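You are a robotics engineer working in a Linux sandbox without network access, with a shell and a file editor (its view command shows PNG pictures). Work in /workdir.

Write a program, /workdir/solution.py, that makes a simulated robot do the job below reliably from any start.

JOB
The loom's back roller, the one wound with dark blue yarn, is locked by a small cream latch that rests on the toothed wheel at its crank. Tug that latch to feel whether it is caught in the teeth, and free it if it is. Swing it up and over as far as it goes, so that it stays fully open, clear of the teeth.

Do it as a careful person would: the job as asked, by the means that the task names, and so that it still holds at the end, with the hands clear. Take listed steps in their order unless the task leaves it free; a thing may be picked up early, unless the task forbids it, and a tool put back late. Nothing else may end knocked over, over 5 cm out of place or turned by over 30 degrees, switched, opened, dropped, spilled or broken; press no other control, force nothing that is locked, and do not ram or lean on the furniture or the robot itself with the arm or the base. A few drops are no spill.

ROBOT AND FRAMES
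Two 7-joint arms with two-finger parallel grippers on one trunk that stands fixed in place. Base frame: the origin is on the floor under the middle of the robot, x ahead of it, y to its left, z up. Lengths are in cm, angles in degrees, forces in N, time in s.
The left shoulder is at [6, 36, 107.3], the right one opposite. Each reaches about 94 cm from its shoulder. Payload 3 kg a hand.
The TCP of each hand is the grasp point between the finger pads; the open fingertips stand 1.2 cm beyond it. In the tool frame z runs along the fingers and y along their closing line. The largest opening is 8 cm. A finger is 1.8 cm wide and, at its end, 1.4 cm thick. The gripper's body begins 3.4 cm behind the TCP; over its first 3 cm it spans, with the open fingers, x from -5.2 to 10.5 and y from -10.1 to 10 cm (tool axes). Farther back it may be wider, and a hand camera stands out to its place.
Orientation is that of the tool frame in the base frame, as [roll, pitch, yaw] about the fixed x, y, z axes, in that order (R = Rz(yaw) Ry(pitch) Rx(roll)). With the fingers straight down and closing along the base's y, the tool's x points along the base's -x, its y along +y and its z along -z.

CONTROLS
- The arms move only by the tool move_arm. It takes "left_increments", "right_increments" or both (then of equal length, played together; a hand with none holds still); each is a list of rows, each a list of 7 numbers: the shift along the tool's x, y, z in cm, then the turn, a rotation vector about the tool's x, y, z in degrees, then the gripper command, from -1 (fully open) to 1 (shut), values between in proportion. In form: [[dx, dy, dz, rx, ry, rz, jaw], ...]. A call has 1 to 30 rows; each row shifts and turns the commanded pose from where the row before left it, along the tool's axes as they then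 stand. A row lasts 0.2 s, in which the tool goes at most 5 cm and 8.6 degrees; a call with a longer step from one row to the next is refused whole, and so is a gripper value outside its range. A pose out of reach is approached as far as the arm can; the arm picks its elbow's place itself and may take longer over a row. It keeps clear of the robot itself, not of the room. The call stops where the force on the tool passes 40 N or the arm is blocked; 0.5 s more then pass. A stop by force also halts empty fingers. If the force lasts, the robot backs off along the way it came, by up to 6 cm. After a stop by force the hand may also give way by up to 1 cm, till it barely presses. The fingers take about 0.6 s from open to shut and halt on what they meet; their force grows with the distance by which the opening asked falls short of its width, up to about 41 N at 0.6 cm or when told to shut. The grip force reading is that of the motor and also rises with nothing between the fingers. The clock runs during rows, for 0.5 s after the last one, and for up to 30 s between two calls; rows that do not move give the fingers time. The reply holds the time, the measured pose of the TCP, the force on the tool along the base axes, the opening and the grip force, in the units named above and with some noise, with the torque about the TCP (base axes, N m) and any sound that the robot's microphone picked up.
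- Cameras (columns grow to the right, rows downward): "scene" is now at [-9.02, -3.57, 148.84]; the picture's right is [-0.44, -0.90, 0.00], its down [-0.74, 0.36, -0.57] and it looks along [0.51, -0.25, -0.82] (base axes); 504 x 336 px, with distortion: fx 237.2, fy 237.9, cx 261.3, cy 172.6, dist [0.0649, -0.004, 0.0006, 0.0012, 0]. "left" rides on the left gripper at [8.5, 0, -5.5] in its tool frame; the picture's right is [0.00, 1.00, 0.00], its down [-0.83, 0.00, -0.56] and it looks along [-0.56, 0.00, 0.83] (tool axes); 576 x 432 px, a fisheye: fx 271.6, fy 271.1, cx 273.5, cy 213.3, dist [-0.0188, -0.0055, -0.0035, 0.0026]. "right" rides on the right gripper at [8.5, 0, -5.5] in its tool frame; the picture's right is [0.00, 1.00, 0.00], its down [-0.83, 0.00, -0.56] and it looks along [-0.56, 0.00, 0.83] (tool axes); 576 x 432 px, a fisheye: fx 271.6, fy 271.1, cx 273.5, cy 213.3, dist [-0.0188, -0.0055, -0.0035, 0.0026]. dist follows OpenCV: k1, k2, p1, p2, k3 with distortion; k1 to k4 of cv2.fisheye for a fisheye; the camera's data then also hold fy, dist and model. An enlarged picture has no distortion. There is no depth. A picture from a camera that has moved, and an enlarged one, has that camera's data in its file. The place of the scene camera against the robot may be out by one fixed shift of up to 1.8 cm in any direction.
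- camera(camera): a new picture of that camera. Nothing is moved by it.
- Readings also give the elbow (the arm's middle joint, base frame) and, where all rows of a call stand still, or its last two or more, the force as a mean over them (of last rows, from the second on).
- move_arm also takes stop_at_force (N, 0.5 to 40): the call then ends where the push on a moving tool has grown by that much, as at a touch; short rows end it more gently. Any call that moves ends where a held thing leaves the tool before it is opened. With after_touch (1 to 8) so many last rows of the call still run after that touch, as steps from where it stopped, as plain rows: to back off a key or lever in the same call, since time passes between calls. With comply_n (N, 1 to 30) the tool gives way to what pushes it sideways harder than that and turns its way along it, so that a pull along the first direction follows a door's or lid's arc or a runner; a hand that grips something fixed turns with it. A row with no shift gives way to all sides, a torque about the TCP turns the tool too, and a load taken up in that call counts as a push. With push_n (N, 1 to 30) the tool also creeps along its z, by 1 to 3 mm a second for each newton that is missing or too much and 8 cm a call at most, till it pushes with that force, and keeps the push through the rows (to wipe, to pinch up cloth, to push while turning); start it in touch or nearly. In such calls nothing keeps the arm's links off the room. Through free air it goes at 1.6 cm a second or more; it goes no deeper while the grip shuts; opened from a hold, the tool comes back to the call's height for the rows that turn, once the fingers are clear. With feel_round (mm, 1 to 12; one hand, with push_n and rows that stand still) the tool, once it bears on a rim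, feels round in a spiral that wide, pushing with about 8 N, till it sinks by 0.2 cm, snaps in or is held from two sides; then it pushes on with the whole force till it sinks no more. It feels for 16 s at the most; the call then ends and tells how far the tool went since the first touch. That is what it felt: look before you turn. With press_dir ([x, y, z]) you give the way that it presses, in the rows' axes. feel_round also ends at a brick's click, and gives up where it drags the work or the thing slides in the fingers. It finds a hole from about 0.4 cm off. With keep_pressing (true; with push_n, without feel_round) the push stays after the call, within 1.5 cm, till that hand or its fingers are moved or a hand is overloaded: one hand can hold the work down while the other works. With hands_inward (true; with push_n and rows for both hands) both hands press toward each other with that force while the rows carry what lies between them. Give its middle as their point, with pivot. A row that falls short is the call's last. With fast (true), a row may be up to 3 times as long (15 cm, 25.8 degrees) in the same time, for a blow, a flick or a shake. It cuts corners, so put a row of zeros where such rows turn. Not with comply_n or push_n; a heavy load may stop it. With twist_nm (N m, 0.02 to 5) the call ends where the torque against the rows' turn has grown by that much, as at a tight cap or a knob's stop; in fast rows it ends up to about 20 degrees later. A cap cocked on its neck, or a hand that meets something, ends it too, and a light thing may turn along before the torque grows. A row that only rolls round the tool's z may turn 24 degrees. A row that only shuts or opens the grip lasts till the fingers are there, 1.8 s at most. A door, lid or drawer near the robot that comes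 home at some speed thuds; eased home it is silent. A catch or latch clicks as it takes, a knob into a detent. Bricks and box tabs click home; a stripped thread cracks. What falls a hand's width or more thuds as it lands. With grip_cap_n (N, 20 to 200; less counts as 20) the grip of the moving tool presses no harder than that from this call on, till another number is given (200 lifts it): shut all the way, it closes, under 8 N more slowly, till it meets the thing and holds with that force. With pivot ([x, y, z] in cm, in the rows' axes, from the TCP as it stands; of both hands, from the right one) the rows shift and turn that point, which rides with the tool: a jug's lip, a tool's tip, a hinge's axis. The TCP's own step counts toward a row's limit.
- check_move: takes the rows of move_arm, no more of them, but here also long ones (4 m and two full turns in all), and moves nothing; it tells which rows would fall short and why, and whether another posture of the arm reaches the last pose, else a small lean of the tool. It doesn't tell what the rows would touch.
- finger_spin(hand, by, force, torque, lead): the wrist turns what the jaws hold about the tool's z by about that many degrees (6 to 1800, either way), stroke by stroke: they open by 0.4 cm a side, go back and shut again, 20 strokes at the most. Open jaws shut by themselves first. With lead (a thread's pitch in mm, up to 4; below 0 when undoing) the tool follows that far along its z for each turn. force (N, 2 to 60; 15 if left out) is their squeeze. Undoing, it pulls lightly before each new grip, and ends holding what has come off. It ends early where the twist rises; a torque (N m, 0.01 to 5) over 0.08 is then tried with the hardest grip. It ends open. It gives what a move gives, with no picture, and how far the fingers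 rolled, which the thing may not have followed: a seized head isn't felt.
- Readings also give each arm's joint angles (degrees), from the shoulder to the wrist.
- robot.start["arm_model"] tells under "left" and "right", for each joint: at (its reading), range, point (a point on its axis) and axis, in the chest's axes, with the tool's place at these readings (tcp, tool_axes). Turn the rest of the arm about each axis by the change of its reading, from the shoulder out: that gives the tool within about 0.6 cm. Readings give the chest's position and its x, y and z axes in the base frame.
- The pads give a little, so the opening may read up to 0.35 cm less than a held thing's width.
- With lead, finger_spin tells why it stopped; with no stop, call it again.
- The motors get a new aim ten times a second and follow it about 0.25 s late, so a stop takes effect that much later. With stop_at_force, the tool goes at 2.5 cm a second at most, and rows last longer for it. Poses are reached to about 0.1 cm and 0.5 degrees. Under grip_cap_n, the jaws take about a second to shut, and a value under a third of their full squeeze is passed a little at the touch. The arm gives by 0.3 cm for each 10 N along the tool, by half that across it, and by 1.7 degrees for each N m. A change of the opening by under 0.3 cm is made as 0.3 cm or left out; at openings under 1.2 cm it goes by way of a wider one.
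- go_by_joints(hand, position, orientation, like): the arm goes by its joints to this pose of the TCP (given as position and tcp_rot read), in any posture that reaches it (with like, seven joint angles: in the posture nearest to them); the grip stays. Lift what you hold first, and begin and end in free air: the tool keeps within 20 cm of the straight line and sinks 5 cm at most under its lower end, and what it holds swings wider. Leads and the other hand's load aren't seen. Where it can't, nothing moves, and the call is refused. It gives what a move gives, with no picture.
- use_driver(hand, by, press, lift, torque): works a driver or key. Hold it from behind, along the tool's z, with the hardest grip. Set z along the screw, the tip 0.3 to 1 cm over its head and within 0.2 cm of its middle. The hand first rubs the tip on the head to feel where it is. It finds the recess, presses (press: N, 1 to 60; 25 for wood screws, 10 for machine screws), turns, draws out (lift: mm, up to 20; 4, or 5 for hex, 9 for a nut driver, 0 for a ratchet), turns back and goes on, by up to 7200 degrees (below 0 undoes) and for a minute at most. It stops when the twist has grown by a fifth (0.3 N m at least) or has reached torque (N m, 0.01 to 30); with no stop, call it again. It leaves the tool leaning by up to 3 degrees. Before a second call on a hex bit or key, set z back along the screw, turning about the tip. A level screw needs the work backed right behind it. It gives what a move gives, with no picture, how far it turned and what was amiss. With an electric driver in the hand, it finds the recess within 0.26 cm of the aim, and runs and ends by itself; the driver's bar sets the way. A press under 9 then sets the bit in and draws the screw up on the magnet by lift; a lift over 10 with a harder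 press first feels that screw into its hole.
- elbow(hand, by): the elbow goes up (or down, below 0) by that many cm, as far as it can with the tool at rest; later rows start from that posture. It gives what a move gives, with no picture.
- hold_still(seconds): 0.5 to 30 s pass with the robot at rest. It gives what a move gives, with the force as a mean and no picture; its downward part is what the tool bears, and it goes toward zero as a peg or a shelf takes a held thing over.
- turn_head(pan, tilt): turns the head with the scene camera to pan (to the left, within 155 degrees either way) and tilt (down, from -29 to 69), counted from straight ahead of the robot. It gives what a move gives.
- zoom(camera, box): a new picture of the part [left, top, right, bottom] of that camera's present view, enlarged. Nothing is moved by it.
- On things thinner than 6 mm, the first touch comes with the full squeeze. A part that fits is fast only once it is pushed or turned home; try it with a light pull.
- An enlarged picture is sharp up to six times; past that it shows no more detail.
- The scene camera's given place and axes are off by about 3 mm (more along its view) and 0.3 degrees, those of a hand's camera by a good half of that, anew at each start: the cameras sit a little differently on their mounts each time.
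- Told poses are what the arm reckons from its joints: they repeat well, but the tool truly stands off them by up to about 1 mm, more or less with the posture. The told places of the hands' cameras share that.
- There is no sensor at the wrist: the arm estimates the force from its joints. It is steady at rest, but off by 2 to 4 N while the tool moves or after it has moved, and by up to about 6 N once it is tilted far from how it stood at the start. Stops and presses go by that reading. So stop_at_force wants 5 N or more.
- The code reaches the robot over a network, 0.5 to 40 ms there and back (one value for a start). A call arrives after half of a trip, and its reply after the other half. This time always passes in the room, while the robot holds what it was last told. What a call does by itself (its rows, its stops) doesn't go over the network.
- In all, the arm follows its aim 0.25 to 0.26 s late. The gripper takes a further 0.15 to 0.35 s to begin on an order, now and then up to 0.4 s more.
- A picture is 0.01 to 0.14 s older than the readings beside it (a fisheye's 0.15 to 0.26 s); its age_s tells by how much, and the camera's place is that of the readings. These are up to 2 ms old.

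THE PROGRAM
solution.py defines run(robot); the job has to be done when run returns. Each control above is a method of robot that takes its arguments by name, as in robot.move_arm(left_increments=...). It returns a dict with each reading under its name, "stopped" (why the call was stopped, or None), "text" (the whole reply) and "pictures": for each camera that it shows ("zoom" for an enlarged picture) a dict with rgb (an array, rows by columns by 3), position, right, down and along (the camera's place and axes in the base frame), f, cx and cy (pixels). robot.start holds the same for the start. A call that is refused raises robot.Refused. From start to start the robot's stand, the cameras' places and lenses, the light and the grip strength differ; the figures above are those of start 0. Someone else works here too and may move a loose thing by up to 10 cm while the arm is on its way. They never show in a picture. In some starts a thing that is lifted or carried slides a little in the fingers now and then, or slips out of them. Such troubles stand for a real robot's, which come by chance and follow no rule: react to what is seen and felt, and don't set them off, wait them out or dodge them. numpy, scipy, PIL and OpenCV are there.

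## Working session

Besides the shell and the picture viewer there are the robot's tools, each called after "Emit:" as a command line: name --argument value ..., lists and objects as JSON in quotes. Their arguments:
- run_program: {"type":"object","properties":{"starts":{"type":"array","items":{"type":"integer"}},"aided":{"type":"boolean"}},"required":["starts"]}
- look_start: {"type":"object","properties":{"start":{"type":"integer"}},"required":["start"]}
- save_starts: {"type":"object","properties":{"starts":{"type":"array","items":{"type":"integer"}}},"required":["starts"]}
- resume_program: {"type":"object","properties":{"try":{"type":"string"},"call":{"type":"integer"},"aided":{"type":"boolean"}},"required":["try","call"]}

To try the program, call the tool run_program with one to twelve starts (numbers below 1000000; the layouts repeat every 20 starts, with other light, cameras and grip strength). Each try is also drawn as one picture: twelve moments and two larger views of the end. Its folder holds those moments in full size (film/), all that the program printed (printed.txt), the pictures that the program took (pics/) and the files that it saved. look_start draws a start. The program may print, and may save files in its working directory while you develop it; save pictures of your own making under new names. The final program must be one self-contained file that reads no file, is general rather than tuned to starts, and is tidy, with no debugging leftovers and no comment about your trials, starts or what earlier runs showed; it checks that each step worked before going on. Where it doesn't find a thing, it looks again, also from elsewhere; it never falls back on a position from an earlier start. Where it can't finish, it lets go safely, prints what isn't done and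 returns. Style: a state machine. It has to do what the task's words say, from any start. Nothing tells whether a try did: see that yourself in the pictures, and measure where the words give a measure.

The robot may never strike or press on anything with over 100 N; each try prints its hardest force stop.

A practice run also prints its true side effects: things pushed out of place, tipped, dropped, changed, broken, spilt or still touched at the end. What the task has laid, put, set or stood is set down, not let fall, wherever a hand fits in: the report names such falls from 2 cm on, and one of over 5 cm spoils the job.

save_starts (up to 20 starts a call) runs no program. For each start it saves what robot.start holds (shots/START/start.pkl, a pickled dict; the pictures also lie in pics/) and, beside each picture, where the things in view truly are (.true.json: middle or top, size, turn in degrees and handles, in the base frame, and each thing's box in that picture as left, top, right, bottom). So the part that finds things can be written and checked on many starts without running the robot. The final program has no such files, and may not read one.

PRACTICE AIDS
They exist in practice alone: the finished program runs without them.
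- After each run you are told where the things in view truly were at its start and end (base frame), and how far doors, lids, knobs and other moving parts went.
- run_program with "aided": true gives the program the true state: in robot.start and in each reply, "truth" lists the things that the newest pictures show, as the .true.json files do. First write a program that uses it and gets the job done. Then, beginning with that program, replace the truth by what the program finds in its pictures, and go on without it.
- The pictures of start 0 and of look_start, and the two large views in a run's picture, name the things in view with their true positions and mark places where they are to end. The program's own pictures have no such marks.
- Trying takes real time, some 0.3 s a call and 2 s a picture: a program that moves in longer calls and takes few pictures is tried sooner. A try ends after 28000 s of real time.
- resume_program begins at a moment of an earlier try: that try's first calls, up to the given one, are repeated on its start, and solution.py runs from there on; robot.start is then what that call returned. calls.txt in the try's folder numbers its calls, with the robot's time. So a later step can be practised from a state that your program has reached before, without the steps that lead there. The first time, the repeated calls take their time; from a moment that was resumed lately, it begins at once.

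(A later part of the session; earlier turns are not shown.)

View /workdir/w/final_before_after.png

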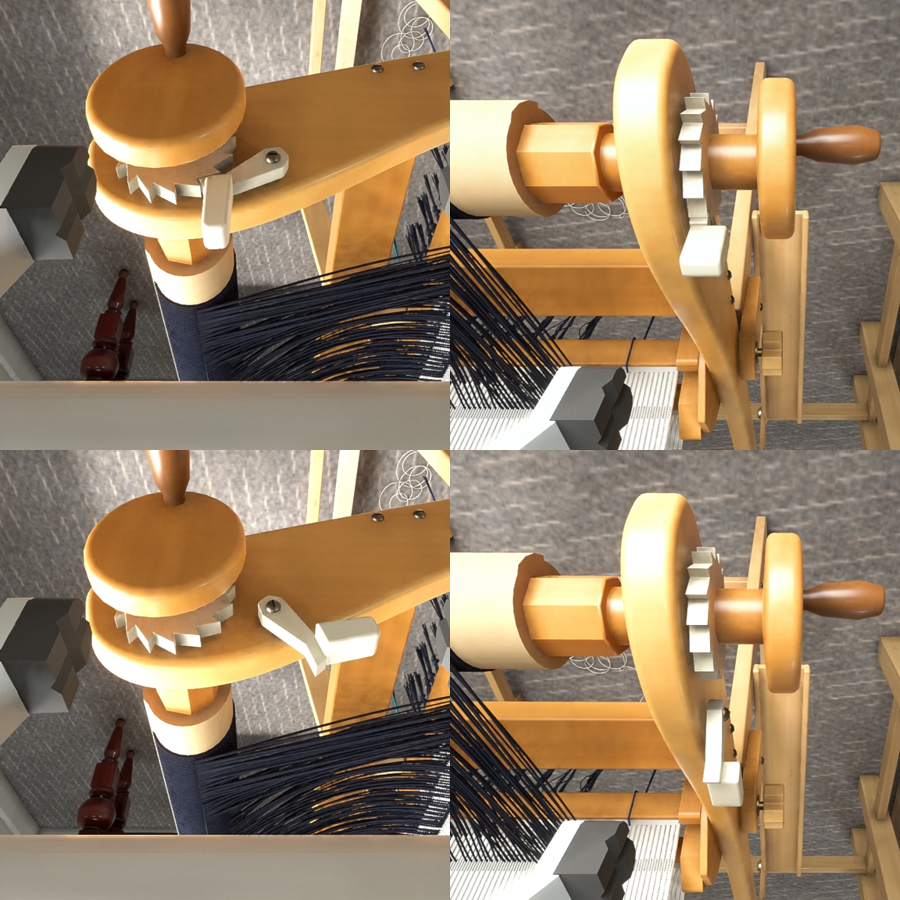

